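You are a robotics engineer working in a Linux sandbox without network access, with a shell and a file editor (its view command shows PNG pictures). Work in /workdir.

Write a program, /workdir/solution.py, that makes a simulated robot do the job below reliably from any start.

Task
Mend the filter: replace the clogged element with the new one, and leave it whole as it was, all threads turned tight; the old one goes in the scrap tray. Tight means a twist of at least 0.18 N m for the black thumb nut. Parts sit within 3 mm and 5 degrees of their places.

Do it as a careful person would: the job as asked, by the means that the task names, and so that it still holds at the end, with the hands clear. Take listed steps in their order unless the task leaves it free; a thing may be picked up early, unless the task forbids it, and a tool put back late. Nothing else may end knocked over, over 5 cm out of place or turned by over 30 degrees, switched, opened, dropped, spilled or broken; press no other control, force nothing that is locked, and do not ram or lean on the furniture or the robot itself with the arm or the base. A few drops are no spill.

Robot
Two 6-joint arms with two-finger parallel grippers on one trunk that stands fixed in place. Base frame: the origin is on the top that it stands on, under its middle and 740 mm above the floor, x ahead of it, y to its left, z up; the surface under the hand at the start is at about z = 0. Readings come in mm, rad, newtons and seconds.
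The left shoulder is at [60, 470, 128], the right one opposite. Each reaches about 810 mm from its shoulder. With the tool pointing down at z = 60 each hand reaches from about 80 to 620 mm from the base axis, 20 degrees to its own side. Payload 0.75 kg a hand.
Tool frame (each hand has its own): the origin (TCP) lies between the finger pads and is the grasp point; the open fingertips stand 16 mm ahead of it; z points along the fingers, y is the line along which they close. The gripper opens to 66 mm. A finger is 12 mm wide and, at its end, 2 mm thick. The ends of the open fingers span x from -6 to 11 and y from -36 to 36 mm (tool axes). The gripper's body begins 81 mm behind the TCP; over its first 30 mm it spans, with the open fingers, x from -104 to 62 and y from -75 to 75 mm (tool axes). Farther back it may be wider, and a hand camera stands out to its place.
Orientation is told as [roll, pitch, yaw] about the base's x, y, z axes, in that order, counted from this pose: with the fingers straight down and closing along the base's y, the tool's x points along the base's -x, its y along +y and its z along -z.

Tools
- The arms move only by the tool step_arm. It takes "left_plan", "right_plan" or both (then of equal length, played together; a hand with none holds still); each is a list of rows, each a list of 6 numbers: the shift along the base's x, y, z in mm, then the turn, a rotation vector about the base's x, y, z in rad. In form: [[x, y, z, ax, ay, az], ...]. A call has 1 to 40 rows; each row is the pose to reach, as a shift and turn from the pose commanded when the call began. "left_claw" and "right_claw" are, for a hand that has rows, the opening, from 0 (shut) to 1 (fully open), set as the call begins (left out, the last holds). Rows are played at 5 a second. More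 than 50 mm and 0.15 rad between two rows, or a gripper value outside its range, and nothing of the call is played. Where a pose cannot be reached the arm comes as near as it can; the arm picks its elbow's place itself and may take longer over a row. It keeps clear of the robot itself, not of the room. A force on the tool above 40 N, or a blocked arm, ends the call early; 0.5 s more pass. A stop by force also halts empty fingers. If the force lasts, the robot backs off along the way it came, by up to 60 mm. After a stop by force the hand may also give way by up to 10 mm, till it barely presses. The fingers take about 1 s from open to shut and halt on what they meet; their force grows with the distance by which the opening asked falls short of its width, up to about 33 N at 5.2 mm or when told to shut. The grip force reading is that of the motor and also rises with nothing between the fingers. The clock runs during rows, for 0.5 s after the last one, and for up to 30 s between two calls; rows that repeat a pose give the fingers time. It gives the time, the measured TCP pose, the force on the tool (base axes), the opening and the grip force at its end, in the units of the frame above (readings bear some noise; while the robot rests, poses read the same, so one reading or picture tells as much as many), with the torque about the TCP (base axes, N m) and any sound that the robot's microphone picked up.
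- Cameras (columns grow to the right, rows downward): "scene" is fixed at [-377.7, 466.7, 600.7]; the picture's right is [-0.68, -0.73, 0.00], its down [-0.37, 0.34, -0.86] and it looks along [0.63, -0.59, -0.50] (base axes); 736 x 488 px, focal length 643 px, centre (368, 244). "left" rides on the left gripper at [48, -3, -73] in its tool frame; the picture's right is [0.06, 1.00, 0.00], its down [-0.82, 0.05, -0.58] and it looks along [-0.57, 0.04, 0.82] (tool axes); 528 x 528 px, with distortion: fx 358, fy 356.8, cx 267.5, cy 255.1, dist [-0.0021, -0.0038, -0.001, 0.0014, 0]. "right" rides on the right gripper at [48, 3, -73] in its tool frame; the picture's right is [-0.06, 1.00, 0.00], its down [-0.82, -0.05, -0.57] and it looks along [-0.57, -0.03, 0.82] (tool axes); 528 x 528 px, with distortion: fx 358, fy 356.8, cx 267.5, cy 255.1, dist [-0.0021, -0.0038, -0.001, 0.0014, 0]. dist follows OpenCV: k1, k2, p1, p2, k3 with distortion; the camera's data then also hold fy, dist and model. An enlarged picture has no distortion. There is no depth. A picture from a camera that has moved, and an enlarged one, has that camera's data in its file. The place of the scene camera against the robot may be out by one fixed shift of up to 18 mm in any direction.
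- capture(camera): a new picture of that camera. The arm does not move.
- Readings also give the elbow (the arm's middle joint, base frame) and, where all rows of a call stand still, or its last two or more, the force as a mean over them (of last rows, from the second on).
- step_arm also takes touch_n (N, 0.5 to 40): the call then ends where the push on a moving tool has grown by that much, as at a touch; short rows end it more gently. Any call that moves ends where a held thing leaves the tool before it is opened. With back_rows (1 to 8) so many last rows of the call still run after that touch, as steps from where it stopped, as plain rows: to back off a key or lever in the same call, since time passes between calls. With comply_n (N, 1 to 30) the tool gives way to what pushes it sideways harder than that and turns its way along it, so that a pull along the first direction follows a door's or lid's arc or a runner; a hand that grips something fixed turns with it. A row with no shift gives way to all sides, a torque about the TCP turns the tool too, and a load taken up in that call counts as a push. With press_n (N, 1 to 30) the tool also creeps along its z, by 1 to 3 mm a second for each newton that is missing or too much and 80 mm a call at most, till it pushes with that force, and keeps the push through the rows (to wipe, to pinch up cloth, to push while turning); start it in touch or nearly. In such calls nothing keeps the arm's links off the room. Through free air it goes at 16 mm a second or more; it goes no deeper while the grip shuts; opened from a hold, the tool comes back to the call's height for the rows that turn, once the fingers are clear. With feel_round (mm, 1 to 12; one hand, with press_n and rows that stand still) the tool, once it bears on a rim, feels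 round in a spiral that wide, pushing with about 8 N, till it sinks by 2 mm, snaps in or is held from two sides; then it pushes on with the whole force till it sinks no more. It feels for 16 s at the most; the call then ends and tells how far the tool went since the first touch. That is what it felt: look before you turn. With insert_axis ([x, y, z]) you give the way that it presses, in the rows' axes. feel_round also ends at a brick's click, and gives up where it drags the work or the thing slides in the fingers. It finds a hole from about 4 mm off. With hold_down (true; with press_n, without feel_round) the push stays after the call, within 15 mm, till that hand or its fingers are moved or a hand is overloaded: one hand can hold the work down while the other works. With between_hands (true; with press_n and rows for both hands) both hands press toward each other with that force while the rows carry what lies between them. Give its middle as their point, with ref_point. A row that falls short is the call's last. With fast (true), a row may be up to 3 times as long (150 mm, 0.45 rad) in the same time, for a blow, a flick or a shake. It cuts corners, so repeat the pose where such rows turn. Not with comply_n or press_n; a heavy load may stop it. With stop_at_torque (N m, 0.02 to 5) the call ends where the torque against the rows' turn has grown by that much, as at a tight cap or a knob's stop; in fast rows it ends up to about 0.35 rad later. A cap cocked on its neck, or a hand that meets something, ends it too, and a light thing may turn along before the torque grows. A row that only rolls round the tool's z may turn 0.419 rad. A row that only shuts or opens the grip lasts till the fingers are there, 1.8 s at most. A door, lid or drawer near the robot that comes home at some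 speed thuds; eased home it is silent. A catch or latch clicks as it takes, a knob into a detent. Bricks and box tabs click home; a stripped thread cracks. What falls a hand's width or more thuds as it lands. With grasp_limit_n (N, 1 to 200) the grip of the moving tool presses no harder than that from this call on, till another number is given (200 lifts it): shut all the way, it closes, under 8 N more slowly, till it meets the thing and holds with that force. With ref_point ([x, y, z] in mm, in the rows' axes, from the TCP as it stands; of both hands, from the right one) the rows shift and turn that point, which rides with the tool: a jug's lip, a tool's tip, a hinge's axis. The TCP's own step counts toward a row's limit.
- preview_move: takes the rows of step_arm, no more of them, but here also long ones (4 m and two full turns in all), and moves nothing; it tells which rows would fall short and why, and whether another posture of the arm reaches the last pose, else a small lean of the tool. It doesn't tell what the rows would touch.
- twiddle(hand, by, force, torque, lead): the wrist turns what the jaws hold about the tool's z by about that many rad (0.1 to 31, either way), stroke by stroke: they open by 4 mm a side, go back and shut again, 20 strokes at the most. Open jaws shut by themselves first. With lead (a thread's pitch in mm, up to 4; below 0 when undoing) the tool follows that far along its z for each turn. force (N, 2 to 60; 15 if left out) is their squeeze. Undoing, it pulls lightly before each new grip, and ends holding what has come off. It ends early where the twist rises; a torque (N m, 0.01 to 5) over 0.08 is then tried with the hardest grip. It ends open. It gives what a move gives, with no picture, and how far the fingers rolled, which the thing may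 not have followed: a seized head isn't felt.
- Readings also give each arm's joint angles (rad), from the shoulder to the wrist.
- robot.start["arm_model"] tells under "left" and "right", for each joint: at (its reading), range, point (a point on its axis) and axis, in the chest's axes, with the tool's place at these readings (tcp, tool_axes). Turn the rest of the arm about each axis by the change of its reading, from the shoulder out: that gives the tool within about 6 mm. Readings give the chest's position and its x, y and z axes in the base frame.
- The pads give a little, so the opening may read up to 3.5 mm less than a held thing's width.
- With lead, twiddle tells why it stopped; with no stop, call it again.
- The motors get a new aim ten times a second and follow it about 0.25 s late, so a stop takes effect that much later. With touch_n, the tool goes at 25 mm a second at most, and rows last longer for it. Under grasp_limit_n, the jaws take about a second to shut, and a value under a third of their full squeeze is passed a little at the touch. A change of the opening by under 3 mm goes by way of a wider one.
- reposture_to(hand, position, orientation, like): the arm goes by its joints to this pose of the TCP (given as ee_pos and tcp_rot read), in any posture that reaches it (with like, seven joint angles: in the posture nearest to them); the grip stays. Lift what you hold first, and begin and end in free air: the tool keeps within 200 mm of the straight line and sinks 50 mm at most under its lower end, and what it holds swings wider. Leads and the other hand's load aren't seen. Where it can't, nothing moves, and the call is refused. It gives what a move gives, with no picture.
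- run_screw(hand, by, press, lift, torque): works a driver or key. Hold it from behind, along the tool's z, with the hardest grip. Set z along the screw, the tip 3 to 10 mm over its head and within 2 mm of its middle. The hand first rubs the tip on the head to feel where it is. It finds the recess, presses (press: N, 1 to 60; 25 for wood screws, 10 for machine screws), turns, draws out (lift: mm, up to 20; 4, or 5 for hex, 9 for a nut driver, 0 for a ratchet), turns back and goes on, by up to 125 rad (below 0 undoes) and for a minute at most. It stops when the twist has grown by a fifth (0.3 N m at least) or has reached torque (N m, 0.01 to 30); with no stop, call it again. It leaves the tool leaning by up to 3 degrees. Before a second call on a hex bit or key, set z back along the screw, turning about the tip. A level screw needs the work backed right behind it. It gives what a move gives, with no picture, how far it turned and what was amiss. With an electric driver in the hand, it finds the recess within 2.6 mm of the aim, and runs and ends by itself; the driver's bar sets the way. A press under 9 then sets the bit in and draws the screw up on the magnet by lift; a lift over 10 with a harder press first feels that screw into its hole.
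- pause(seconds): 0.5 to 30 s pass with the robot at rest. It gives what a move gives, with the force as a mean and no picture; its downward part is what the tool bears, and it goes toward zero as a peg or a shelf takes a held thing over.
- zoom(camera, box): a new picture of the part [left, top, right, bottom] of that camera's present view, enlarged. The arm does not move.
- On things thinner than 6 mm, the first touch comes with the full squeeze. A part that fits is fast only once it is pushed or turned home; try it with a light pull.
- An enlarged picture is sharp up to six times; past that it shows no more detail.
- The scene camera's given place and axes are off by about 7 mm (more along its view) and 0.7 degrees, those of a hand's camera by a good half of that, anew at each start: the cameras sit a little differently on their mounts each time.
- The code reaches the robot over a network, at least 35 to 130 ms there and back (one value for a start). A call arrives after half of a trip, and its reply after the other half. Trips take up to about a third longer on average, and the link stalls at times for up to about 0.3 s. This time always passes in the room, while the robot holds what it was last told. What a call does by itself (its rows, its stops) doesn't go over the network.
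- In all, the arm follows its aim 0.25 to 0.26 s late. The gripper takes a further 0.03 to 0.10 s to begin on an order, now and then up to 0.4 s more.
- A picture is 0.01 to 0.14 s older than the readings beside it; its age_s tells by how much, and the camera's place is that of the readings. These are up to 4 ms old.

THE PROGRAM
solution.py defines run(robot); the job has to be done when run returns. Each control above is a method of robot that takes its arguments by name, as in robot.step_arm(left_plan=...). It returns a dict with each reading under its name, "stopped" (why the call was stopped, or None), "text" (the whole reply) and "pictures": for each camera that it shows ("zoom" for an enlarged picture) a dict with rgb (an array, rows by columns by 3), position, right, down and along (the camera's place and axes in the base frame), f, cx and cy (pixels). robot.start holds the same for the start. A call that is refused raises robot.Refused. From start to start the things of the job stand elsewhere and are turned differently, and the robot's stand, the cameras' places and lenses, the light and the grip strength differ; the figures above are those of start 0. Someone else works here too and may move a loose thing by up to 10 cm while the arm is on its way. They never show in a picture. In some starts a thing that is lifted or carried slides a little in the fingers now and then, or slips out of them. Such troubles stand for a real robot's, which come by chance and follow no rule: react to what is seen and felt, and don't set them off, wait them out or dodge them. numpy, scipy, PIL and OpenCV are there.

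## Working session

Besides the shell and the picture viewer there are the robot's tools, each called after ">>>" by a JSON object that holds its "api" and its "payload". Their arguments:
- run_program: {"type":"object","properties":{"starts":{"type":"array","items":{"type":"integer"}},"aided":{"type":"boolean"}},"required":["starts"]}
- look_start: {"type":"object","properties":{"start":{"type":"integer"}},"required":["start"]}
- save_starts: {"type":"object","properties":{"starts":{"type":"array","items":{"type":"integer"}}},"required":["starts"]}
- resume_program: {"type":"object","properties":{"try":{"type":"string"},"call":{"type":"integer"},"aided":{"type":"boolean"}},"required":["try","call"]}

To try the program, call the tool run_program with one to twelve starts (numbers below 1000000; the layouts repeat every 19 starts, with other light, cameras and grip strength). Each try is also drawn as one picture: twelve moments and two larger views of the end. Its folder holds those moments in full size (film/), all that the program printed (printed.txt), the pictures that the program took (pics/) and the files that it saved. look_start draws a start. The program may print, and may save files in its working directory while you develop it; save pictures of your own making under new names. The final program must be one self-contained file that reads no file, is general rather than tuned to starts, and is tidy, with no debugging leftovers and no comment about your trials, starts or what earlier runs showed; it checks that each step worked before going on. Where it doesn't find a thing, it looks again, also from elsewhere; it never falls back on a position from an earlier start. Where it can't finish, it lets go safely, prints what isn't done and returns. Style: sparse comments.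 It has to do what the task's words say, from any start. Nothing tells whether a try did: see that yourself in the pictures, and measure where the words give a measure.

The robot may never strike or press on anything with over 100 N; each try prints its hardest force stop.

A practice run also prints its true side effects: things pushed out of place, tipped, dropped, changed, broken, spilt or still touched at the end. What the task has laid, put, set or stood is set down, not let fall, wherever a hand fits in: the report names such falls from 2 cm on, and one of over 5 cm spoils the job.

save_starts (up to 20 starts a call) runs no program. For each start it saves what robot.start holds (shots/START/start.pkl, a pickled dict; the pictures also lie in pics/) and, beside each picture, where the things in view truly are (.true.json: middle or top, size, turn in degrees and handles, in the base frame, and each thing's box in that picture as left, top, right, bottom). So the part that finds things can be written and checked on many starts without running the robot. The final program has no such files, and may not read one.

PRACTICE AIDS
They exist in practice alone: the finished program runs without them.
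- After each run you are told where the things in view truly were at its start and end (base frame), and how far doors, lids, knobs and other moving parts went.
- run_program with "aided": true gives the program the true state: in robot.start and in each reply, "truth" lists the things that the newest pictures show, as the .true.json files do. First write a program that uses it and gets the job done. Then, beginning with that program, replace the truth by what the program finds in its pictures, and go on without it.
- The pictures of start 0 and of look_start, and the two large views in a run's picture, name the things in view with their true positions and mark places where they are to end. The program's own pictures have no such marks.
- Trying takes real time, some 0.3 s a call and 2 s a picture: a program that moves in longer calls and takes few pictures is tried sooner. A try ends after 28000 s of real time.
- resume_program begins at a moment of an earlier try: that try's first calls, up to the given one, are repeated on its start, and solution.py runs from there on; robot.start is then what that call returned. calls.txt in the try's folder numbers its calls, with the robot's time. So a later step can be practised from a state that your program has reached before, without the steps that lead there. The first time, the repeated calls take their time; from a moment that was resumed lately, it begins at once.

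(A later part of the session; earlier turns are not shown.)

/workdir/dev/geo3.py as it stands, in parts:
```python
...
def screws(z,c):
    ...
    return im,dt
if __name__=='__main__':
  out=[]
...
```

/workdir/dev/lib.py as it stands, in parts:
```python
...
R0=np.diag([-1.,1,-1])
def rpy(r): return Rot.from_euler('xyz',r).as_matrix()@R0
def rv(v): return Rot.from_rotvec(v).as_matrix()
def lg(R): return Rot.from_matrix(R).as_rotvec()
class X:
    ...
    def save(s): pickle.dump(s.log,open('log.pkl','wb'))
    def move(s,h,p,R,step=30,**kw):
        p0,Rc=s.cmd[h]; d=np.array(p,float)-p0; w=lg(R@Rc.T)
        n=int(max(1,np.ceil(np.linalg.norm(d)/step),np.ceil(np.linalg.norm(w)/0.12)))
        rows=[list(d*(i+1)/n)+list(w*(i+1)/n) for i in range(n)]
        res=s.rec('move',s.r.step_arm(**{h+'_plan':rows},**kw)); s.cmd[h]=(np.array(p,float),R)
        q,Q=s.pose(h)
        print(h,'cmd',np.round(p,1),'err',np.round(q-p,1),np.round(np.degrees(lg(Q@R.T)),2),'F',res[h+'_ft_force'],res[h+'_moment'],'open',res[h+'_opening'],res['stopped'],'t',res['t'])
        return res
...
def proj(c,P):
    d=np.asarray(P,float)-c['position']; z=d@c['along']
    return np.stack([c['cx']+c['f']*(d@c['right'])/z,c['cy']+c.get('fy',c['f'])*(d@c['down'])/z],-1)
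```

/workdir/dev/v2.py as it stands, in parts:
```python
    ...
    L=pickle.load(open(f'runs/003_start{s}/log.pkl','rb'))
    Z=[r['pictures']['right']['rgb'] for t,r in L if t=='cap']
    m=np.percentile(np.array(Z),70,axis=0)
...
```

View /workdir/pics/m.png

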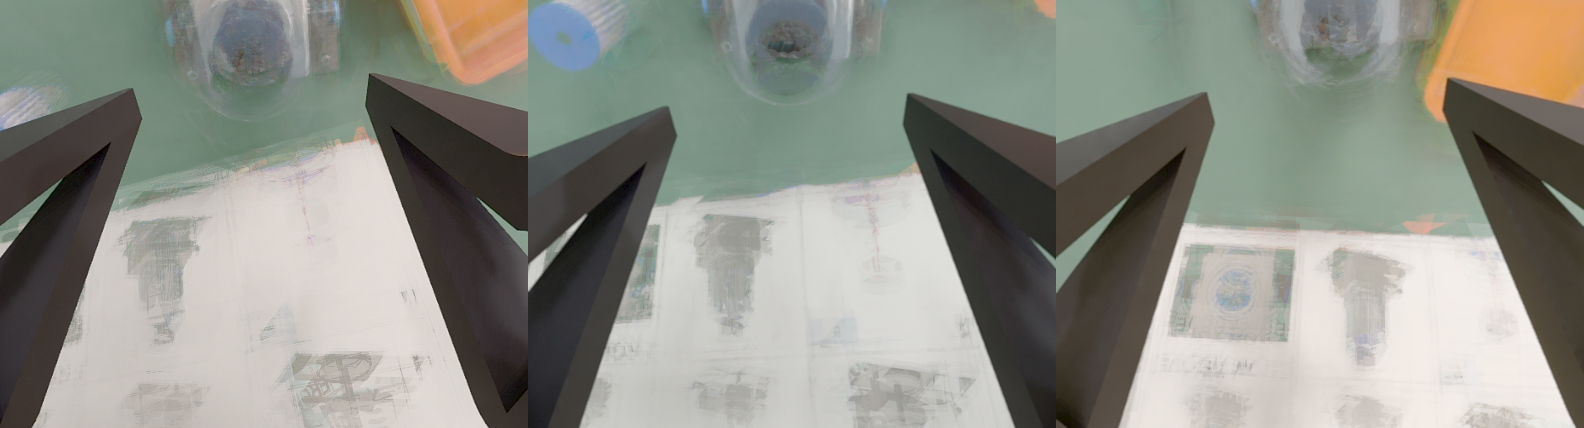

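```bash
cd /workdir; cat >> dev/lib.py <<'EOF'
def arm_axes(model,q):
    R=np.eye(3); t=np.zeros(3); A=[];P=[]
    for j in (0,1,3,4,5,6):
        a=R@np.array(model['axis'][j]); a/=np.linalg.norm(a); p=R@np.array(model['point'][j])+t
        A.append(a);P.append(p+[0,0,128])
        Q=rv(a*(q[j]-model['at'][j])); R=Q@R; t=Q@(t-p)+p
    return np.array(A),np.array(P),R@np.array(model['tcp'])+t+[0,0,128],R@np.array(model['tool_axes']).T
def jac(model,q):
    A,P,p,R=arm_axes(model,q)
    return np.vstack([np.cross(A,p-P).T,A.T])
EOF
cat > dev/an1.py <<'EOF'
import sys,re; sys.path.insert(0,'dev')
from lib import *
np.set_printoptions(suppress=True,linewidth=200)
for s,c in ((0,[205,-10,0]),(3,[255,-110,0]),(6,[105,-10,0])):
    st=pickle.load(open(f'shots/{s}/start.pkl','rb')); M=st['arm_model']['right']
    L=pickle.load(open(f'runs/003_start{s}/log.pkl','rb'))
    mv=[r for t,r in L if t=='move'][1:]
    D=[([0,0,240],0),([0,0,200],0),([0,0,170],0),([0,0,200],0),([0,0,240],0),([-30,0,200],0),([0,0,200],0),([0,30,200],0),([0,0,200],0),([0,-30,200],0),([0,0,200],0),([20,0,200],0),([0,0,200],0),([0,0,200],.7),([0,0,200],1.4),([0,0,200],0)]
    qp=np.array(st['right_joint angles'])
    for r,(d,y) in zip(mv,D):
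        q=np.array(r['right_joint angles']); J=jac(M,q); _,_,p,R=arm_axes(M,q)
        e=np.r_[np.array(r['right_ee_pos'])-c-d,lg(rpy(r['right_tcp_rot'])@rpy([0,0,y]).T)]
        F=np.r_[np.array(r['right_ft_force'])/1000,r['right_moment']]
        print(s,'dq',((q-qp)[[0,1,3,4,5,6]]*1000).round(),'lag',(np.linalg.solve(J,e)*1000).round(1),'tau',(J.T@F).round(2),'fk',(p-r['right_ee_pos']).round(1)); qp=q
EOF
python3 dev/an1.py
```

```text
0 dq [ 396.  394. -421.    0.   18.  398.] lag [ -0.1 -11.   22.3   0.7  -6.8  -4. ] tau [ 0.22  1.76  3.52  0.14  2.37 -0.05] fk [ 0.4 -0.1 -0. ]
0 dq [   0.   -1.  170.   -2. -152.    2.] lag [ 0.3 19.2  4.  -2.9 -4.2 -1.9] tau [-0.04 -0.98 -3.71  0.02 -2.72  0.01] fk [ 0.3 -0.1 -0.6]
0 dq [   0.   -9.  104.    0. -101.    0.] lag [ 0.2 18.6 -1.6 -1.6  1.4  0.3] tau [-0.21 -0.33 -3.15 -0.07 -2.43 -0.01] fk [ 0.6 -0.1  0.6]
0 dq [  0.   2. -89.   0.  92.   0.] lag [  0.8  13.6  18.2  -2.9 -12.8  -0.4] tau [ 0.46  1.64  1.32  0.26  0.15 -0.02] fk [ 0.5 -0.3 -0.1]
0 dq [   0.    5. -174.    0.  147.    0.] lag [ -0.  -12.6  32.6  -1.9 -20.7  -2.4] tau [0.52 1.21 3.13 0.24 2.3  0.01] fk [ 0.3 -0.2  0.5]
0 dq [  60.  -37.  216.    0. -159.   54.] lag [-0.2 18.4  3.3 -3.4 -0.8 -7.3] tau [ 0.18 -0.26 -3.08  0.1  -2.47 -0.05] fk [0.2 0.  0.4]
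0 dq [-63.   9. -38.  -1.  11. -54.] lag [ -4.   -9.4  22.8  -3.2 -13.4  -1.2] tau [-0.2   1.34  3.33  0.02  2.1   0.01] fk [-0.2 -0.   0. ]
0 dq [  16.  145. -243.    0.   99.    8.] lag [ -4.4  -8.4  20.3  -3.5 -10.9 -10. ] tau [0.24 1.63 3.32 0.11 2.45 0.01] fk [ 0.5  0.3 -0.2]
0 dq [ -14. -117.  217.    0.  -85.   -8.] lag [-1.1 19.3 -4.9 -3.   1.4 -1.3] tau [ 0.13 -0.81 -3.07  0.08 -2.27  0.02] fk [ 0.2 -0.3 -0.1]
0 dq [ -20. -115.  178.    0.  -65.  -21.] lag [-0.9 19.  -6.9 -2.6  1.8 -1. ] tau [ 0.04 -0.35 -2.86  0.03 -2.09  0.02] fk [ 0.5  0.  -0.3]
0 dq [  21.   89. -154.    0.   54.   17.] lag [  1.1  -9.1  21.7  -4.4 -11.9  -4.2] tau [ 0.28  1.27  2.97  0.13  1.86 -0.03] fk [ 0.5 -0.3 -0.5]
0 dq [-40.  29. -50.   0.  18. -33.] lag [-1.5 -4.5 14.1 -3.5 -8.7  1.2] tau [-0.13  1.35  3.38 -0.03  2.25  0.02] fk [-0.2 -0.5  0.3]
0 dq [ 44.  -1.  31.   0. -11.  33.] lag [ 4.2 19.4  3.1 -3.9 -3.8 -3.1] tau [-0.02 -0.54 -3.28 -0.07 -2.55  0.02] fk [ 0.3  0.1 -0.2]
0 dq [  -5.   -7.   10.   12.   -3. -693.] lag [-1.8 13.8 11.6  7.9 -5.6  2.6] tau [0.37 1.49 1.36 0.09 0.24 0.02] fk [-0.2  0.2  0. ]
0 dq [  -2.    0.   -7.    3.   15. -703.] lag [-4.4 11.9  6.3 12.8  5.8 -1.2] tau [0.49 1.49 1.83 0.11 0.68 0.02] fk [-0.3 -0.1 -0.4]
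0 dq [   3.   -2.    7.  -15.  -14. 1394.] lag [-0.1 11.9 11.6 -4.  -4.9 -7.4] tau [-0.    0.24 -0.68 -0.06 -0.67 -0.04] fk [ 0.1 -0.   0.1]
3 dq [ 545.  407. -316.   -3.  -93.  543.] lag [ 3.4 -1.1  6.6 -3.4  5.1  2.1] tau [-0.52  0.75  2.35 -0.18  1.41 -0.  ] fk [-0.4  0.4 -0.4]
3 dq [   0.    2.  126.   -2. -132.    2.] lag [ 4.7  3.4 -6.  -5.5  6.5  2.9] tau [-0.02 -0.75 -1.34  0.05 -0.42  0.02] fk [-0.2 -0.3 -0.9]
3 dq [   0.    1.   92.    0. -102.   -2.] lag [ 4.8 -4.6  1.6 -4.4  0.6  1.5] tau [ 0.06 -1.08 -0.84  0.1   0.1   0.02] fk [ 0.2 -0.   0.2]
3 dq [  0.   0. -68.   0.  82.   2.] lag [  4.1   4.8  21.3  -5.7 -15.5   2.6] tau [ 0.03  0.59  1.38  0.05  0.55 -0.02] fk [-0.3  0.2  0.2]
3 dq [   0.    0. -141.    0.  137.    0.] lag [  3.9   1.6  17.2  -6.  -11.8   3.5] tau [0.1  0.77 1.9  0.09 0.88 0.  ] fk [-0.4  0.3 -0.1]
3 dq [  64.  -33.  181.    0. -135.   63.] lag [ 1.9 18.1 -0.8 -5.1  3.5  0.3] tau [-0.14  0.33 -2.14 -0.04 -1.6   0.02] fk [0.  0.  0.2]
3 dq [-70.  23. -45.   0.   4. -61.] lag [-0.3 -5.2 15.1 -6.8 -7.9  4.2] tau [ 0.2   0.49  2.2   0.15  1.21 -0.01] fk [ 0.1 -0.1 -0.2]
3 dq [  34.   94. -135.    0.   42.   24.] lag [-0.8 -4.1 12.  -5.8 -3.  -3.7] tau [-0.08  0.52  2.16 -0.01  1.25 -0.03] fk [-0.3  0.3  0.1]
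3 dq [-30. -68. 112.   0. -28. -24.] lag [ 1.9 21.  -7.1 -6.3  6.6  6.2] tau [-0.06 -0.25 -2.42  0.06 -1.52  0.03] fk [-0.3  0.5  0.2]
3 dq [-39. -94. 128.  -2. -35. -37.] lag [ 1.5 14.8  4.1 -6.8 -3.2  6.2] tau [ 0.11 -0.21 -2.5   0.06 -1.52 -0.02] fk [ 0.1 -0.5  0. ]
3 dq [  41.   68. -105.    2.   21.   33.] lag [ 4.3 -5.  16.5 -6.8 -9.5  0.7] tau [-0.37  0.5   2.11 -0.15  1.13 -0.04] fk [-0.4  0.2  0.3]
3 dq [-42.  35. -49.  -2.  14. -37.] lag [ 4.4 -5.1 15.1 -7.7 -8.7  6.9] tau [0.02 0.79 2.49 0.09 1.25 0.03] fk [-0.1  0.1  0.1]
3 dq [ 42. -11.  33.   2.  -2.  35.] lag [ 4.7 18.2 -1.9 -7.3  3.6  1.1] tau [ 0.04 -0.33 -2.66 -0.01 -1.61 -0.01] fk [-0.5 -0.  -0.7]
3 dq [  -6.   -3.    4.    8.   -5. -696.] lag [-0.6 15.5  3.2  3.5 -1.8  3.2] tau [-0.41  0.04 -2.7  -0.23 -1.93  0.02] fk [ 0.4 -0.3 -0.3]
3 dq [   0.    0.    3.    2.    0. -705.] lag [-0.7 15.6  6.1  4.9 -2.1 -0.9] tau [ 0.34  0.92  0.18  0.1  -0.53  0.01] fk [ 0.2 -0.2 -0.2]
3 dq [   4.   -2.    0.  -12.   -2. 1398.] lag [ 1.2 14.1  6.8 -6.9 -4.2 -3.3] tau [ 0.42  0.93  0.17  0.32 -0.58 -0.01] fk [-0.5  0.2  0.2]
6 dq [ 593.  179. -122.   -4.  -69.  593.] lag [ 4.2 -2.7  0.8 -2.7  8.6 -0.3] tau [ 0.24  0.43  1.32  0.18  1.06 -0.03] fk [-0.3  0.1  0.2]
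6 dq [   0.    0.  152.    0. -144.   -2.] lag [  4.4  17.7 -11.5  -3.5   9.4  -0.7] tau [-0.12 -0.16 -2.88 -0.01 -2.3  -0.  ] fk [-0.4  0.1  0.7]
6 dq [   0.    0.  104.   -1. -103.    4.] lag [ 4.8 18.  -7.8 -3.7  7.5  2. ] tau [-0.01 -0.41 -3.14  0.04 -2.24 -0.02] fk [-0.1 -0.   0.7]
6 dq [ -1.   0. -76.   0.  88.   2.] lag [ 4.7 16.  16.2 -4.3 -6.5  4.7] tau [-0.17  1.83  1.1   0.03 -0.19 -0.01] fk [ 0.2  0.  -0.2]
6 dq [   0.   -1. -163.    0.  145.    0.] lag [ 4.1 -3.8 17.1 -3.7 -6.6  3.5] tau [ 0.2   1.49  2.93  0.18  1.7  -0.01] fk [ 0.  -0.2 -0.1]
6 dq [  64.   -4.  152.    0. -137.   61.] lag [ 2.5 19.7 -6.9 -3.7  8.1 -1.6] tau [ 0.29 -0.87 -3.66  0.19 -2.54 -0.  ] fk [-0.2  0.3  0.2]
6 dq [-66.  -1.   5.   0.  -3. -58.] lag [ 2.2  9.7 10.6 -5.6 -1.7  9.1] tau [-0.36  1.39  1.27 -0.06  0.2  -0.  ] fk [-0.3  0.  -0.3]
6 dq [   5.  102. -190.    0.   71.    0.] lag [  1.8 -16.1  27.1  -4.3  -8.3   1.4] tau [-0.09  2.09  3.51 -0.02  2.01 -0.01] fk [0.3 0.1 0.5]
6 dq [ -2. -92. 171.   0. -66.  -2.] lag [ 4.5 20.8 -8.5 -4.5  4.4  6.4] tau [ 0.01 -0.53 -3.02  0.04 -2.19 -0.01] fk [-0.3  0.1  0.3]
6 dq [  -7. -113.  166.   -2.  -54.   -5.] lag [ 6.  19.1 -9.8 -6.4  6.1  8.1] tau [ 0.63 -0.66 -2.99  0.34 -1.93  0.04] fk [ 0.4  0.3 -0.1]
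6 dq [   4.   87. -147.    0.   47.    2.] lag [ 2.  -6.8 12.4 -5.3 -3.1  1.9] tau [-0.18  1.    3.05  0.04  1.94  0.03] fk [0.2 0.4 0.1]
6 dq [-40.  10. -19.   0.   9. -37.] lag [ 2.6 -3.4  4.3 -5.5  2.5  7.3] tau [-0.14  0.82  3.14  0.08  2.08  0.  ] fk [-1.   0.   0.3]
6 dq [43.  2.  4.  0.  0. 35.] lag [ 5.4  7.5 -4.5 -5.8  5.5  2.2] tau [ 0.15 -1.01 -2.6   0.09 -1.53 -0.05] fk [ 0.2 -0.2  0.6]
6 dq [  -3.    0.    8.    7.   -7. -693.] lag [ 2.2  5.5  4.9  0.  -3.3  7.2] tau [ 0.04 -0.37 -1.6   0.08 -1.14 -0.02] fk [-0.1 -0.1  0.1]
6 dq [  -4.    0.    2.   10.    2. -710.] lag [-2.2  4.7  8.2 10.8 -1.6 -3.9] tau [ 0.57  0.08 -1.04  0.2  -0.79  0.02] fk [-0.1  0.2  0.1]
6 dq [   4.    0.    0.  -15.   -2. 1401.] lag [ 0.3  4.6  7.3 -3.  -2.2 -1.8] tau [-0.13  0.49  0.04  0.06 -0.36 -0.01] fk [-0.6  0.3 -0.2]
```

```bash
cd /workdir; cat > solution.py <<'EOF'
exec(open('/workdir/dev/lib.py').read())
def run(robot):
    x=X(robot)
    T={t['name']:t for t in robot.start['truth'] if 'centre' in t}
    c=np.array(T['black thumb nut']['centre']); c[2]=0
    x.move('left',[268,300,284],R0)
    x.move('right',c+[0,0,230],R0)
    p=c+[0,0,200]
    x.move('right',p,R0)
    for ax in (2,1,0):
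        for sg,n in ((-1,8),(1,20),(-1,12)):
            for i in range(n):
                p=p+np.eye(3)[ax]*sg
                x.move('right',p,R0); x.log[-1]=('step',dict(x.log[-1][1],cmd=p))
    x.save()
EOF
```

```text
(no output)
```

>>> {"api": "run_program", "payload": {"starts": [0], "aided": true}}

```text
start 0: the program ran to its end; ended at 96 s after 123 calls; force stops 0; side effects: none; picture: runs/004_start0/film.png
truly, at the start (base frame, mm): element middle [258.0, -204.0, 28.0], turned 82.0 degrees; clear filter bowl middle [205.0, -10.0, 80.0], turned -90.0 degrees; black thumb nut middle [205.0, -10.0, 126.0], turned -90.0 degrees; clogged element middle [205.0, -10.0, 79.0], turned -90.0 degrees; scrap tray top [161.0, 153.0, 4.0], turned -62.0 degrees; filter leaflet middle [457.0, -102.0, 133.0], turned -79.0 degrees; scrap tray middle [161.0, 153.0, 18.0], turned -62.0 degrees
truly, at the end (base frame, mm): element middle [258.0, -204.0, 28.0], turned 82.0 degrees; clear filter bowl middle [205.0, -10.0, 80.0], turned -90.0 degrees; black thumb nut middle [205.0, -10.0, 126.0], turned -90.0 degrees; clogged element middle [205.0, -10.0, 79.0], turned -90.0 degrees; scrap tray top [161.0, 153.0, 4.0], turned -62.0 degrees; scrap tray middle [161.0, 153.0, 18.0], turned -62.0 degrees; filter leaflet middle [457.0, -102.0, 133.0], turned -79.0 degrees
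17, -0.04, -0.03] open 65.9 None t 81.4
right cmd [211. -10. 200.] err [-1.7 -1.5 -4.6] [-0.52 -0.06 -0.  ] F [-2.2, -4.6, -3.9] [0.2, -0.07, -0.04] open 65.9 None t 82.1
right cmd [212. -10. 200.] err [-2.2 -1.7 -4.5] [-0.52 -0.06  0.11] F [-2.8, -7.8, -4.0] [0.22, -0.06, 0.0] open 65.9 None t 82.9
right cmd [213. -10. 200.] err [-2.1 -1.6 -3.5] [-0.29 -0.17  0.11] F [-3.1, -9.8, -3.8] [0.19, -0.09, 0.0] open 65.9 None t 83.7
right cmd [214. -10. 200.] err [-2.1 -1.3 -2.4] [-0.23 -0.17  0.11] F [-3.7, -10.7, -4.4] [0.25, -0.09, -0.02] open 65.9 None t 84.4
right cmd [215. -10. 200.] err [-2.  -0.9 -2.1] [-0.11 -0.17  0.11] F [-2.7, -11.1, -5.5] [0.22, -0.09, -0.03] open 65.9 None t 85.2
right cmd [216. -10. 200.] err [-2.3 -1.1 -1.6] [-0.11 -0.17  0.11] F [-3.5, -11.0, -4.8] [0.24, -0.06, 0.01] open 65.9 None t 85.9
right cmd [217. -10. 200.] err [-2.3 -0.8 -1.3] [-0.11 -0.17  0.11] F [-4.6, -11.1, -5.0] [0.2, -0.09, -0.02] open 65.9 None t 86.7
right cmd [216. -10. 200.] err [-1.3 -0.8 -1.3] [-0.11 -0.17  0.11] F [-0.8, -1.5, 0.6] [-0.09, 0.04, -0.02] open 65.9 None t 87.4
right cmd [215. -10. 200.] err [-0.3 -0.7 -1.3] [-0.11 -0.17  0.11] F [-0.9, -4.9, -1.8] [-0.02, 0.01, -0.01] open 65.9 None t 88.2
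right cmd [214. -10. 200.] err [ 0.7 -0.7 -1.4] [-0.11 -0.17  0.11] F [0.1, 1.7, 1.9] [-0.12, 0.04, 0.02] open 65.9 None t 89.0
right cmd [213. -10. 200.] err [ 0.8 -0.3 -1.8] [-0.11 -0.17  0.23] F [2.6, 6.3, 3.8] [-0.22, 0.1, 0.0] open 65.9 None t 89.7
right cmd [212. -10. 200.] err [ 1.3 -0.2 -2. ] [-0.23 -0.17  0.23] F [1.3, 6.4, 5.0] [-0.24, 0.08, 0.01] open 65.9 None t 90.5
right cmd [211. -10. 200.] err [ 2.2 -0.3 -2.4] [-0.23 -0.17  0.23] F [2.0, 6.3, 3.6] [-0.18, 0.1, 0.03] open 65.9 None t 91.2
right cmd [210. -10. 200.] err [ 1.5 -0.6 -4.1] [-0.4  -0.12  0.17] F [2.2, 8.5, 3.9] [-0.21, 0.06, -0.01] open 65.9 None t 92.0
right cmd [209. -10. 200.] err [ 1.5 -0.8 -5.3] [-0.52 -0.11  0.06] F [3.6, 8.8, 3.3] [-0.23, 0.09, 0.01] open 65.9 None t 92.7
right cmd [208. -10. 200.] err [ 1.6 -0.5 -5.3] [-0.57 -0.12  0.11] F [1.3, 6.1, 1.6] [-0.09, 0.08, 0.03] open 65.9 None t 93.5
right cmd [207. -10. 200.] err [ 1.7 -0.2 -5.3] [-0.57 -0.12  0.11] F [2.2, 5.3, 1.7] [-0.16, 0.06, 0.03] open 65.9 None t 94.2
right cmd [206. -10. 200.] err [ 1.8  0.1 -5.1] [-0.52 -0.12  0.11] F [0.9, 1.8, 0.1] [0.06, 0.01, 0.0] open 65.9 None t 95.0
right cmd [205. -10. 200.] err [ 2.3  0.2 -5. ] [-0.52 -0.12  0.11] F [1.9, 5.2, 2.9] [-0.09, 0.01, 0.04] open 65.9 None t 95.8
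```

```bash
cd /workdir; cat > dev/an2.py <<'EOF'
import sys,re,glob; sys.path.insert(0,'dev')
from lib import *
np.set_printoptions(suppress=True,linewidth=200)
st=pickle.load(open(f'shots/0/start.pkl','rb')); M=st['arm_model']['right']
L=pickle.load(open(sorted(glob.glob('runs/*_start0/log.pkl'))[-1],'rb'))
S=[r for t,r in L if t=='step']; pp=None
import matplotlib; matplotlib.use('Agg'); import matplotlib.pyplot as plt
C=np.array([r['cmd'] for r in S]); P=np.array([r['right_ee_pos'] for r in S]); Q=np.array([r['right_joint angles'] for r in S])[:,[0,1,3,4,5,6]]
lag=np.array([np.linalg.solve(jac(M,r['right_joint angles']),np.r_[np.array(r['right_ee_pos'])-r['cmd'],lg(rpy(r['right_tcp_rot'])@R0.T)]) for r in S])
f,a=plt.subplots(3,3,figsize=(13,8))
for i in range(3): a[0,i].plot(C[:,i]); a[0,i].plot(P[:,i],'.-')
for i in range(6): b=a[1+i//3,i%3]; b.plot((Q[:,i]-lag[:,i])*1000); b.plot(Q[:,i]*1000,'.-')
plt.tight_layout(); plt.savefig('pics/m.png',dpi=90)
EOF
python3 dev/an2.py
```

```text
Traceback (most recent call last):
  File "/workdir/dev/an2.py", line 7, in <module>
    import matplotlib; matplotlib.use('Agg'); import matplotlib.pyplot as plt
    ^^^^^^^^^^^^^^^^^
ModuleNotFoundError: No module named 'matplotlib'
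```

```bash
cd /workdir; cat > dev/plot.py <<'EOF'
import numpy as np,cv2
from PIL import Image
COL=[(30,90,220),(230,100,0),(0,150,0),(200,0,0),(140,0,180),(0,0,0)]
def panel(series,title='',w=420,h=250):
    im=np.full((h,w,3),255,np.uint8); a=np.concatenate([np.ravel(s) for s in series]); lo,hi=np.nanmin(a),np.nanmax(a)+1e-9
    for k,s in enumerate(series):
        s=np.asarray(s,float); P=np.c_[45+np.arange(len(s))*(w-55)/max(1,len(s)-1),h-10-(s-lo)/(hi-lo)*(h-30)].astype(np.int32)
        cv2.polylines(im,[P],False,COL[k],1,cv2.LINE_AA)
        if k: [cv2.circle(im,tuple(map(int,p)),1,COL[k],-1) for p in P]
    for t,p in((f'{hi:.1f}',(0,22)),(f'{lo:.1f}',(0,h-8)),(title,(w//2-30,14))): cv2.putText(im,t,p,0,.42,(0,0,0),1,cv2.LINE_AA)
    cv2.rectangle(im,(0,0),(w-1,h-1),(180,180,180)); return im
def grid(ps,cols,out='pics/m.png'):
    ps=list(ps)
    while len(ps)%cols: ps.append(ps[0]*0)
    Image.fromarray(np.vstack([np.hstack(ps[i:i+cols]) for i in range(0,len(ps),cols)])).save(out)
EOF
sed -i '/matplotlib/d;/^f,a=/,$d' dev/an2.py; cat >> dev/an2.py <<'EOF'
from plot import *
grid([panel([C[:,i],P[:,i]],'xyz'[i]) for i in range(3)]+[panel([(Q[:,i]-lag[:,i])*1000,Q[:,i]*1000],f'q{i}') for i in range(6)],3)
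EOF
python3 dev/an2.py
```

```text
(no output)
```

View /workdir/pics/m.png

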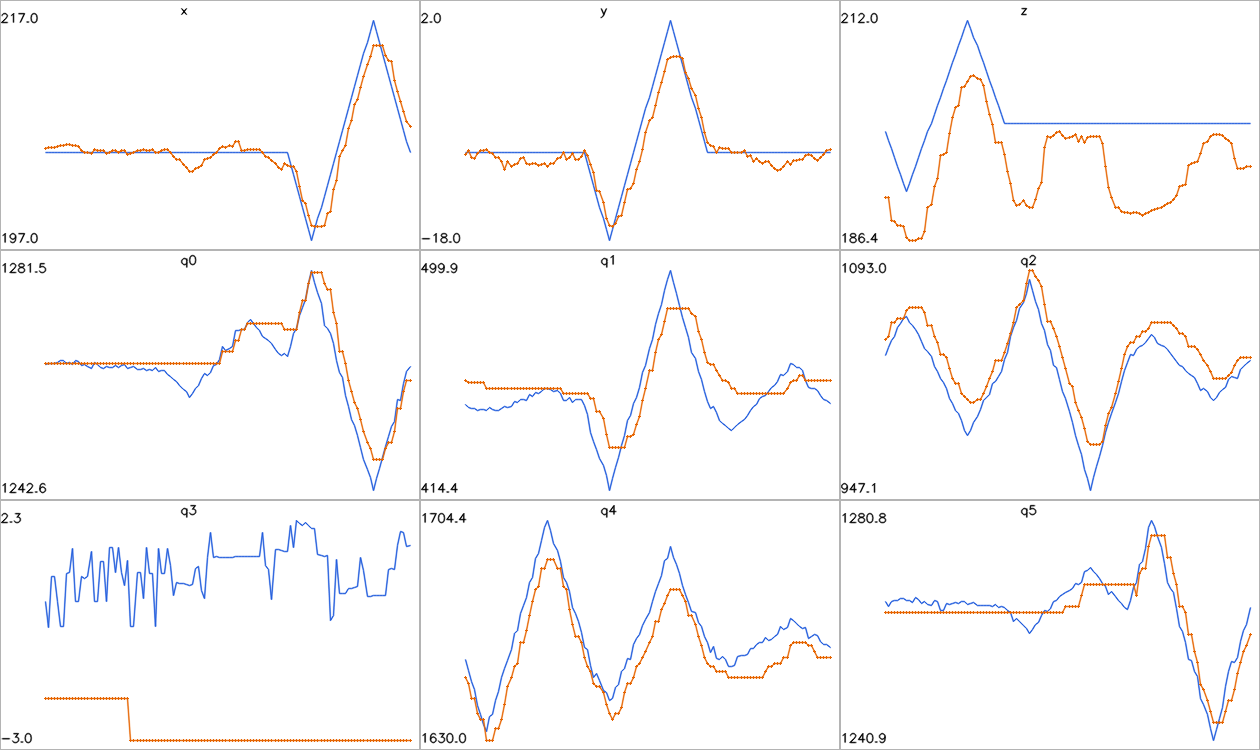

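```bash
cd /workdir; cat > dev/fing.py <<'EOF'
import sys; sys.path.insert(0,'dev')
from lib import *
from scipy import ndimage as ni
from scipy.optimize import least_squares
from PIL import Image
np.set_printoptions(suppress=True,linewidth=200,precision=2)
def sample(img,uv): return ni.map_coordinates(img,[uv[...,1]-.5,uv[...,0]-.5],order=1,mode='nearest')
D=[]
for s in range(19):
    st=pickle.load(open(f'shots/{s}/start.pkl','rb'))
    for h in('left','right'):
        c=st['pictures'][h]; p=np.array(st[h+'_ee_pos']); R=rpy(st[h+'_tcp_rot'])
        cam=dict(c,position=R.T@(c['position']-p),right=R.T@c['right'],down=R.T@c['down'],along=R.T@c['along'])
        D.append((s,h,cam,st[h+'_opening']))
for h in('left','right'):
    for k in('position','right','down','along'):
        a=np.array([d[2][k] for d in D if d[1]==h]); print(h,k,np.round(a.mean(0),4).tolist(),a.std(0).round(4).tolist())
print([d[3] for d in D]); print({(d[2]['f'],d[2]['fy'],d[2]['cx'],d[2]['cy'],tuple(d[2]['dist'])) for d in D})
def pd(c,P):
    d=np.asarray(P,float)-c['position']; z=d@c['along']; x=(d@c['right'])/z; y=(d@c['down'])/z
    k1,k2,p1,p2,k3=c['dist']; r=x*x+y*y; g=1+r*(k1+r*(k2+r*k3))
    return np.stack([c['cx']+c['f']*(x*g+2*p1*x*y+p2*(r+2*x*x)),c['cy']+c['fy']*(y*g+p1*(r+2*y*y)+2*p2*x*y)],-1)
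cam=D[1][2]
def back(uv,y):
    d=cam['along']+cam['right']*(uv[0]-cam['cx'])/cam['f']+cam['down']*(uv[1]-cam['cy'])/cam['fy']
    return cam['position']+d*(y-cam['position'][1])/d[1]
for uv,y in(((133,188),-33),((141,218),-33),((369,173),33),((366,203),33),((37,520),-33),((485,513),33),((0,233),-40),((528,227),40)): print(uv,back(uv,y))
def lines(g,op):
    x1,x2,s2,s3x,s3y,th=g; P=[];T=[]; 
    for sg in(-1,1):
        y=op/2
        for a,b,n in(([x1-1,y,16],[x2+1,y,16],8),([x2-s2*1.5,y,14.5],[x2-s2*32,y,-16],20),([x1+s3x*22,y+th+s3y*22,-6],[x1+s3x*1.5,y+th+s3y*1.5,14.5],20)):
            a=np.array(a)*[1,sg,1]; b=np.array(b)*[1,sg,1]; P.append(np.linspace(a,b,n)); T.append(np.tile((b-a)/np.linalg.norm(b-a)*sg,(n,1)))
    return np.vstack(P),np.vstack(T)
def moved(c,m):
    R=rv(m[3:]); return dict(c,position=c['position']+m[:3],right=R@c['right'],down=R@c['down'],along=R@c['along'])
def uvn(c,P,T):
    uv=pd(c,P); t=pd(c,P+.1*T)-uv; t/=np.linalg.norm(t,axis=1)[:,None]; return uv,np.c_[-t[:,1],t[:,0]]
def edges(img,uv,n,reach):
    s=np.arange(-reach-3,reach+3.01,.5); pr=sample(img,uv[:,None]+s[None,:,None]*n[:,None])
    g=ni.gaussian_filter1d(pr,1.6,order=1,axis=1)[:,5:-5]; s=s[5:-5]; k=np.clip(g.argmax(1),1,len(s)-2); i=np.arange(len(k))
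    a,b,c=g[i,k-1],g[i,k],g[i,k+1]; d=np.clip(.5*(a-c)/np.minimum(a-2*b+c,-1e-9),-1,1)
    return s[k]+.5*d,b
if __name__=='__main__':
    g=np.array([5,-5,.3,.3,.45,.5]); M=np.zeros((len(D),6))
    G=[np.sqrt(d[2]['rgb'].astype(np.float32).max(2)) for d in D]
    for i,(s,h,c,op) in enumerate(D):
        P,T=lines(g,op); uv,n=uvn(c,P,T); best=-1e9; B=cv2.GaussianBlur(np.minimum(G[i],9),(0,0),2)
        if i==0: print(uv[[3,15,35]],n[[3,15,35]])
        for dx in np.arange(-8,8.1,1):
            for dy in np.arange(-8,8.1,1):
                dz=np.arange(-8,8.1,2); U=pd(c,P[None]-np.c_[np.full(9,dx),np.full(9,dy),dz][:,None])
                sc=(sample(B,U+3*n)-sample(B,U-3*n)).mean(1)
                if sc.max()>best: best=sc.max(); M[i,:3]=dx,dy,dz[sc.argmax()]
    for it,reach in enumerate((8,5,3,2,2)):
        E=[]
        for i,(s,h,c,op) in enumerate(D):
            uv,n=uvn(moved(c,M[i]),*lines(g,op)); o,w=edges(G[i],uv,n,reach); E.append((uv+o[:,None]*n,n,(w>.15)*1.))
        def f(p):
            g=p[:6]; M=p[6:].reshape(-1,6); r=[]
            for i,(s,h,c,op) in enumerate(D):
                e,n,w=E[i]; r.append(((pd(moved(c,M[i]),lines(g,op)[0])-e)*n).sum(1)*w/.6); r.append(M[i]/[3,3,3,.005,.005,.005])
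            return np.concatenate(r+[[(g[2]-g[3])*50]])
        from scipy.sparse import lil_matrix
        m=102; Sp=lil_matrix((m*len(D)+1,6+6*len(D))); Sp[:,:6]=1
        for i in range(len(D)): Sp[i*m:i*m+m,6+6*i:12+6*i]=1
        o=least_squares(f,np.r_[g,M.ravel()],loss='soft_l1',jac_sparsity=Sp,x_scale='jac',max_nfev=25); g=o.x[:6]; M=o.x[6:].reshape(-1,6)
        print(g.round(3).tolist(),np.median(abs(o.fun))*.6)
    print(M[:,:3].mean(0),M[:,:3].std(0),np.degrees(M[:,3:]).mean(0),np.degrees(M[:,3:]).std(0))
    for i in (1,7,13): print(D[i][:2],M[i,:3],np.degrees(M[i,3:]))
    print(np.linalg.norm(M[:,:3],axis=1))
EOF
python3 dev/fing.py
```

```text
left position [47.9411, -2.803, -73.1184] [0.6355, 0.6859, 0.1746]
left right [0.0597, 0.9982, -0.0001] [0.0009, 0.0001, 0.0009]
left down [-0.8166, 0.0488, -0.5751] [0.0006, 0.0009, 0.0008]
left along [-0.5741, 0.0344, 0.8181] [0.0008, 0.0009, 0.0006]
right position [47.8209, 2.8502, -72.7556] [0.5053, 0.3712, 0.2881]
right right [-0.0601, 0.9982, 0.0] [0.0008, 0.0001, 0.0009]
right down [-0.8165, -0.0491, -0.5753] [0.0004, 0.0009, 0.0006]
right along [-0.5743, -0.0346, 0.8179] [0.0006, 0.0007, 0.0004]
[65.9, 65.9, 66.0, 65.9, 66.0, 65.9, 65.9, 65.9, 66.0, 66.0, 66.1, 65.8, 65.9, 66.2, 66.0, 65.9, 66.0, 66.0, 66.1, 66.0, 65.9, 66.1, 66.0, 65.8, 65.9, 66.0, 65.9, 66.1, 66.0, 65.9, 65.9, 66.0, 66.1, 65.9, 66.2, 66.0, 66.0, 65.9]
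{(358.0, 356.8, 267.5, 255.1, (np.float64(-0.0021), np.float64(-0.0038), np.float64(-0.001), np.float64(0.0014), np.float64(0.0)))}
(133, 188) [ 12.77 -33.    10.13]
(141, 218) [  4.49 -33.     9.56]
(369, 173) [ 1.71 33.   37.44]
(366, 203) [-8.94 33.   37.07]
(37, 520) [ -8.98 -33.   -53.15]
(485, 513) [-18.94  33.   -50.22]
(0, 233) [ 22.02 -40.   -25.77]
(528, 227) [ 18.93  40.   -26.69]
[[147.   204.84]
 [138.47 258.89]
 [ 94.   197.98]] [[ 0.99 -0.15]
 [ 0.96  0.29]
 [-0.16 -0.99]]
[8.821, -1.712, 0.151, 0.229, 0.249, -2.239] 0.16254492221829112
[9.184, -1.378, 0.166, 0.222, 0.37, -1.046] 0.14298813247141579
[9.243, -1.214, 0.167, 0.24, 0.318, -0.407] 0.13770650774587767
[9.246, -1.158, 0.167, 0.243, 0.303, -0.112] 0.1196190876771773
[9.23, -1.118, 0.167, 0.245, 0.29, 0.127] 0.11419191638384966
[ 0.21 -0.43 -1.23] [2.72 2.31 4.31] [ 0.06  0.05 -0.09] [0.73 0.44 0.42]
(0, 'right') [ 0.82  2.77 -4.57] [-1.   -0.25 -0.04]
(3, 'right') [ 3.8   1.03 -1.21] [-0.56  0.54 -0.39]
(6, 'right') [ 1.27 -1.96 -3.07] [-0.3   0.2  -0.05]
[ 1.43  5.41  5.68  7.64  3.3   4.17  1.27  4.11  6.75 11.11  6.09  3.7   3.52  3.86  2.06 11.01  6.01  4.63  8.68  5.29  3.24  2.76  4.19  9.08  4.45  2.96  4.33  4.71  7.8   1.6   9.6   3.39  4.21
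  1.95  2.8   4.75  5.77 10.62]
```

```bash
cd /workdir; cat > dev/geo4.py <<'EOF'
import sys; sys.path.insert(0,'dev')
from geo3 import *
import geo1
np.set_printoptions(suppress=True,linewidth=200,precision=2)
def pd(c,P):
    d=np.asarray(P,float)-c['position']; z=d@c['along']; x=(d@c['right'])/z; y=(d@c['down'])/z
    k1,k2,p1,p2,k3=c.get('dist',[0]*5); r=x*x+y*y; g=1+r*(k1+r*(k2+r*k3))
    return np.stack([c['cx']+c['f']*(x*g+2*p1*x*y+p2*(r+2*x*x)),c['cy']+c.get('fy',c['f'])*(y*g+p1*(r+2*y*y)+2*p2*x*y)],-1)
for s,c in ((0,[205,-10,0]),(3,[255,-110,0]),(6,[105,-10,0])):
    c=np.array(c,float); M=pickle.load(open(f'shots/{s}/start.pkl','rb'))['arm_model']['right']
    L=pickle.load(open(f'runs/003_start{s}/log.pkl','rb')); k=0; O=[]; rel=[]
    for t,r in L[2:]:
        if t=='move': mv=r; continue
        z=list(r['pictures'].values())[0]
        try: ok,uv=screws(z,c)
        except Exception as e: continue
        p=np.array(mv['right_ee_pos']); R=rpy(mv['right_tcp_rot']); rel.append(R.T@(z['position']-p))
        if ok.sum()>=2: O.append((z,ok,uv,p,R,np.array(mv['right_joint angles']),t))
    print('rel',np.mean(rel,0),np.std(rel,0))
    def cam(o,x):
        z,ok,uv,p,R,q,t=o; dq=x[:6].copy(); A,P,_,_=arm_axes(M,q)
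        dq[1]+=x[12]*(np.hypot(*(P[4]-P[0])[:2])-450)/450; dq[2]+=x[13]*(np.hypot(*(P[4]-P[2])[:2])-280)/280
        w=jac(M,q)@dq; Q=rv(w[3:]); Rc=Q@R@rv(x[9:12])@R.T@np.c_[z['right'],z['down'],z['along']]
        return dict(z,position=p+w[:3]+Q@(z['position']-p+R@x[6:9]),right=Rc[:,0],down=Rc[:,1],along=Rc[:,2])
    def f(x):
        r=[(pd(cam(o,x),np.c_[S*x[17:19]+c[:2]+x[14:16],np.full(4,x[16])])-o[2])[o[1]].ravel()*(1 if o[6]=='zoom' else 2) for o in O]
        return np.concatenate(r+[x[:6]/.05*.3,x[6:9]/5*.3,x[9:12]/.007*.3,x[12:14]/.02*.3,x[14:16]/1,(x[16:17]-8)/1,(x[17:19]-1)*300])
    o=least_squares(f,np.r_[np.zeros(16),8,1,1],loss='soft_l1',f_scale=.5,x_scale='jac'); x=o.x
    print(s,'dq',np.degrees(x[:6]),'mount',x[6:9],np.degrees(x[9:12]),'flex',np.degrees(x[12:14]),x[14:].round(4).tolist(),'med',np.median(abs(o.fun)),np.percentile(abs(o.fun),90))
EOF
python3 dev/geo4.py
```

```text
rel [ 48.26   3.09 -72.86] [0.28 0.35 0.5 ]
0 dq [-0.84 -2.2   1.58  4.04 -1.89  1.63] mount [-0.65  9.25 -9.03] [ 0.89 -0.    0.58] flex [2.8 1.3] [0.1653, 1.7977, 20.5074, 1.0027, 1.0015] med 0.41674492906133764 1.1878745596755624
rel [ 48.19   2.82 -72.82] [0.29 0.29 0.32]
3 dq [ 0.31  0.3   0.22 -0.88 -1.22 -1.  ] mount [ 4.97  3.47 -0.6 ] [ 0.33 -0.01  0.  ] flex [-0.32  3.14] [-0.3437, 0.3432, 8.507, 1.0003, 1.0015] med 0.3004390877158585 0.7268874579350949
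rel [ 47.94   3.26 -72.85] [0.26 0.35 0.39]
6 dq [-0.19  1.52 -1.19 -0.52  1.23 -2.11] mount [ 2.25  2.76 -6.83] [-0.2  -0.06  4.37] flex [-0.6  -1.24] [-2.6787, 6.0787, 7.9227, 1.0107, 1.0106] med 0.6163127497935079 3.3129205218505033
```

```bash
cd /workdir; cat > dev/geo5.py <<'EOF'
import sys; sys.path.insert(0,'dev')
from geo3 import *
np.set_printoptions(suppress=True,linewidth=200,precision=2)
def pnp(z,c,ok,uv,zs=8):
    Rc=np.c_[z['right'],z['down'],z['along']]
    def cam(p):
        Q=rv(p[3:])@Rc
        return dict(z,position=z['position']+p[:3],right=Q[:,0],down=Q[:,1],along=Q[:,2])
    o=least_squares(lambda p:np.r_[(proj(cam(p),np.c_[S+c[:2],np.full(4,zs)])-uv)[ok].ravel(),p[:3]/100,p[3:]*(1 if ok.all() else 30)],np.zeros(6))
    return cam(o.x)
def ring(r,z,n=60): a=np.linspace(0,2*np.pi,n); return np.c_[r*np.cos(a),r*np.sin(a),np.full(n,z)]
def box(a,b,z): return np.array([[a,b,z],[-a,b,z],[-a,-b,z],[a,-b,z],[a,b,z]])
def overlay(cam,c,curves,k=2):
    im=cv2.resize(cam['rgb'],None,fx=k,fy=k,interpolation=cv2.INTER_CUBIC).copy()
    for i,P in enumerate(curves):
        cv2.polylines(im,[((proj(cam,P+c)*k-.5)*16).astype(np.int32)],False,[(255,0,0),(255,255,0),(0,255,255),(255,0,255)][i%4],1,cv2.LINE_AA,4)
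    return im
if __name__=='__main__':
    c=np.array([255,-110,0.]); L=pickle.load(open(f'runs/003_start3/log.pkl','rb')); Z=[r['pictures']['zoom'] for t,r in L if t=='zoom']
    fit=lambda y:[np.c_[r*np.cos(np.linspace(0,6.3,40)),np.full(40,y),22+r*np.sin(np.linspace(0,6.3,40))] for r in(9,)]
    C=[box(42,57,5),box(42,57,0),box(32,32,44),ring(14.5,135),ring(3.5,135),ring(19.5,107),ring(28.5,44),ring(28.5,110)]+fit(53)+fit(-53)+[ring(3.75,8,20)+[a,b,0] for a,b in S]
    a=overlay(pnp(Z[1],c,*screws(Z[1],c)),c,C)[:900,:]
    c=np.array([205,-10,0.]); L=pickle.load(open(f'runs/003_start0/log.pkl','rb')); z=[r['pictures']['zoom'] for t,r in L if t=='zoom'][0]
    L=pickle.load(open(f'runs/002_start0/log.pkl','rb')); z=L[0][1]['pictures']['zoom']
    uv=np.array([[471.5,313.5],[273.5,424],[0,0],[158,340]]); ok=np.array([1,1,0,1],bool)
    b=overlay(pnp(z,c,ok,uv),c,C)[:900,200:1060]
    Image.fromarray(np.hstack([a[:,50:950],b])).save('pics/m.png')
EOF
python3 dev/geo5.py
```

```text
(no output)
```

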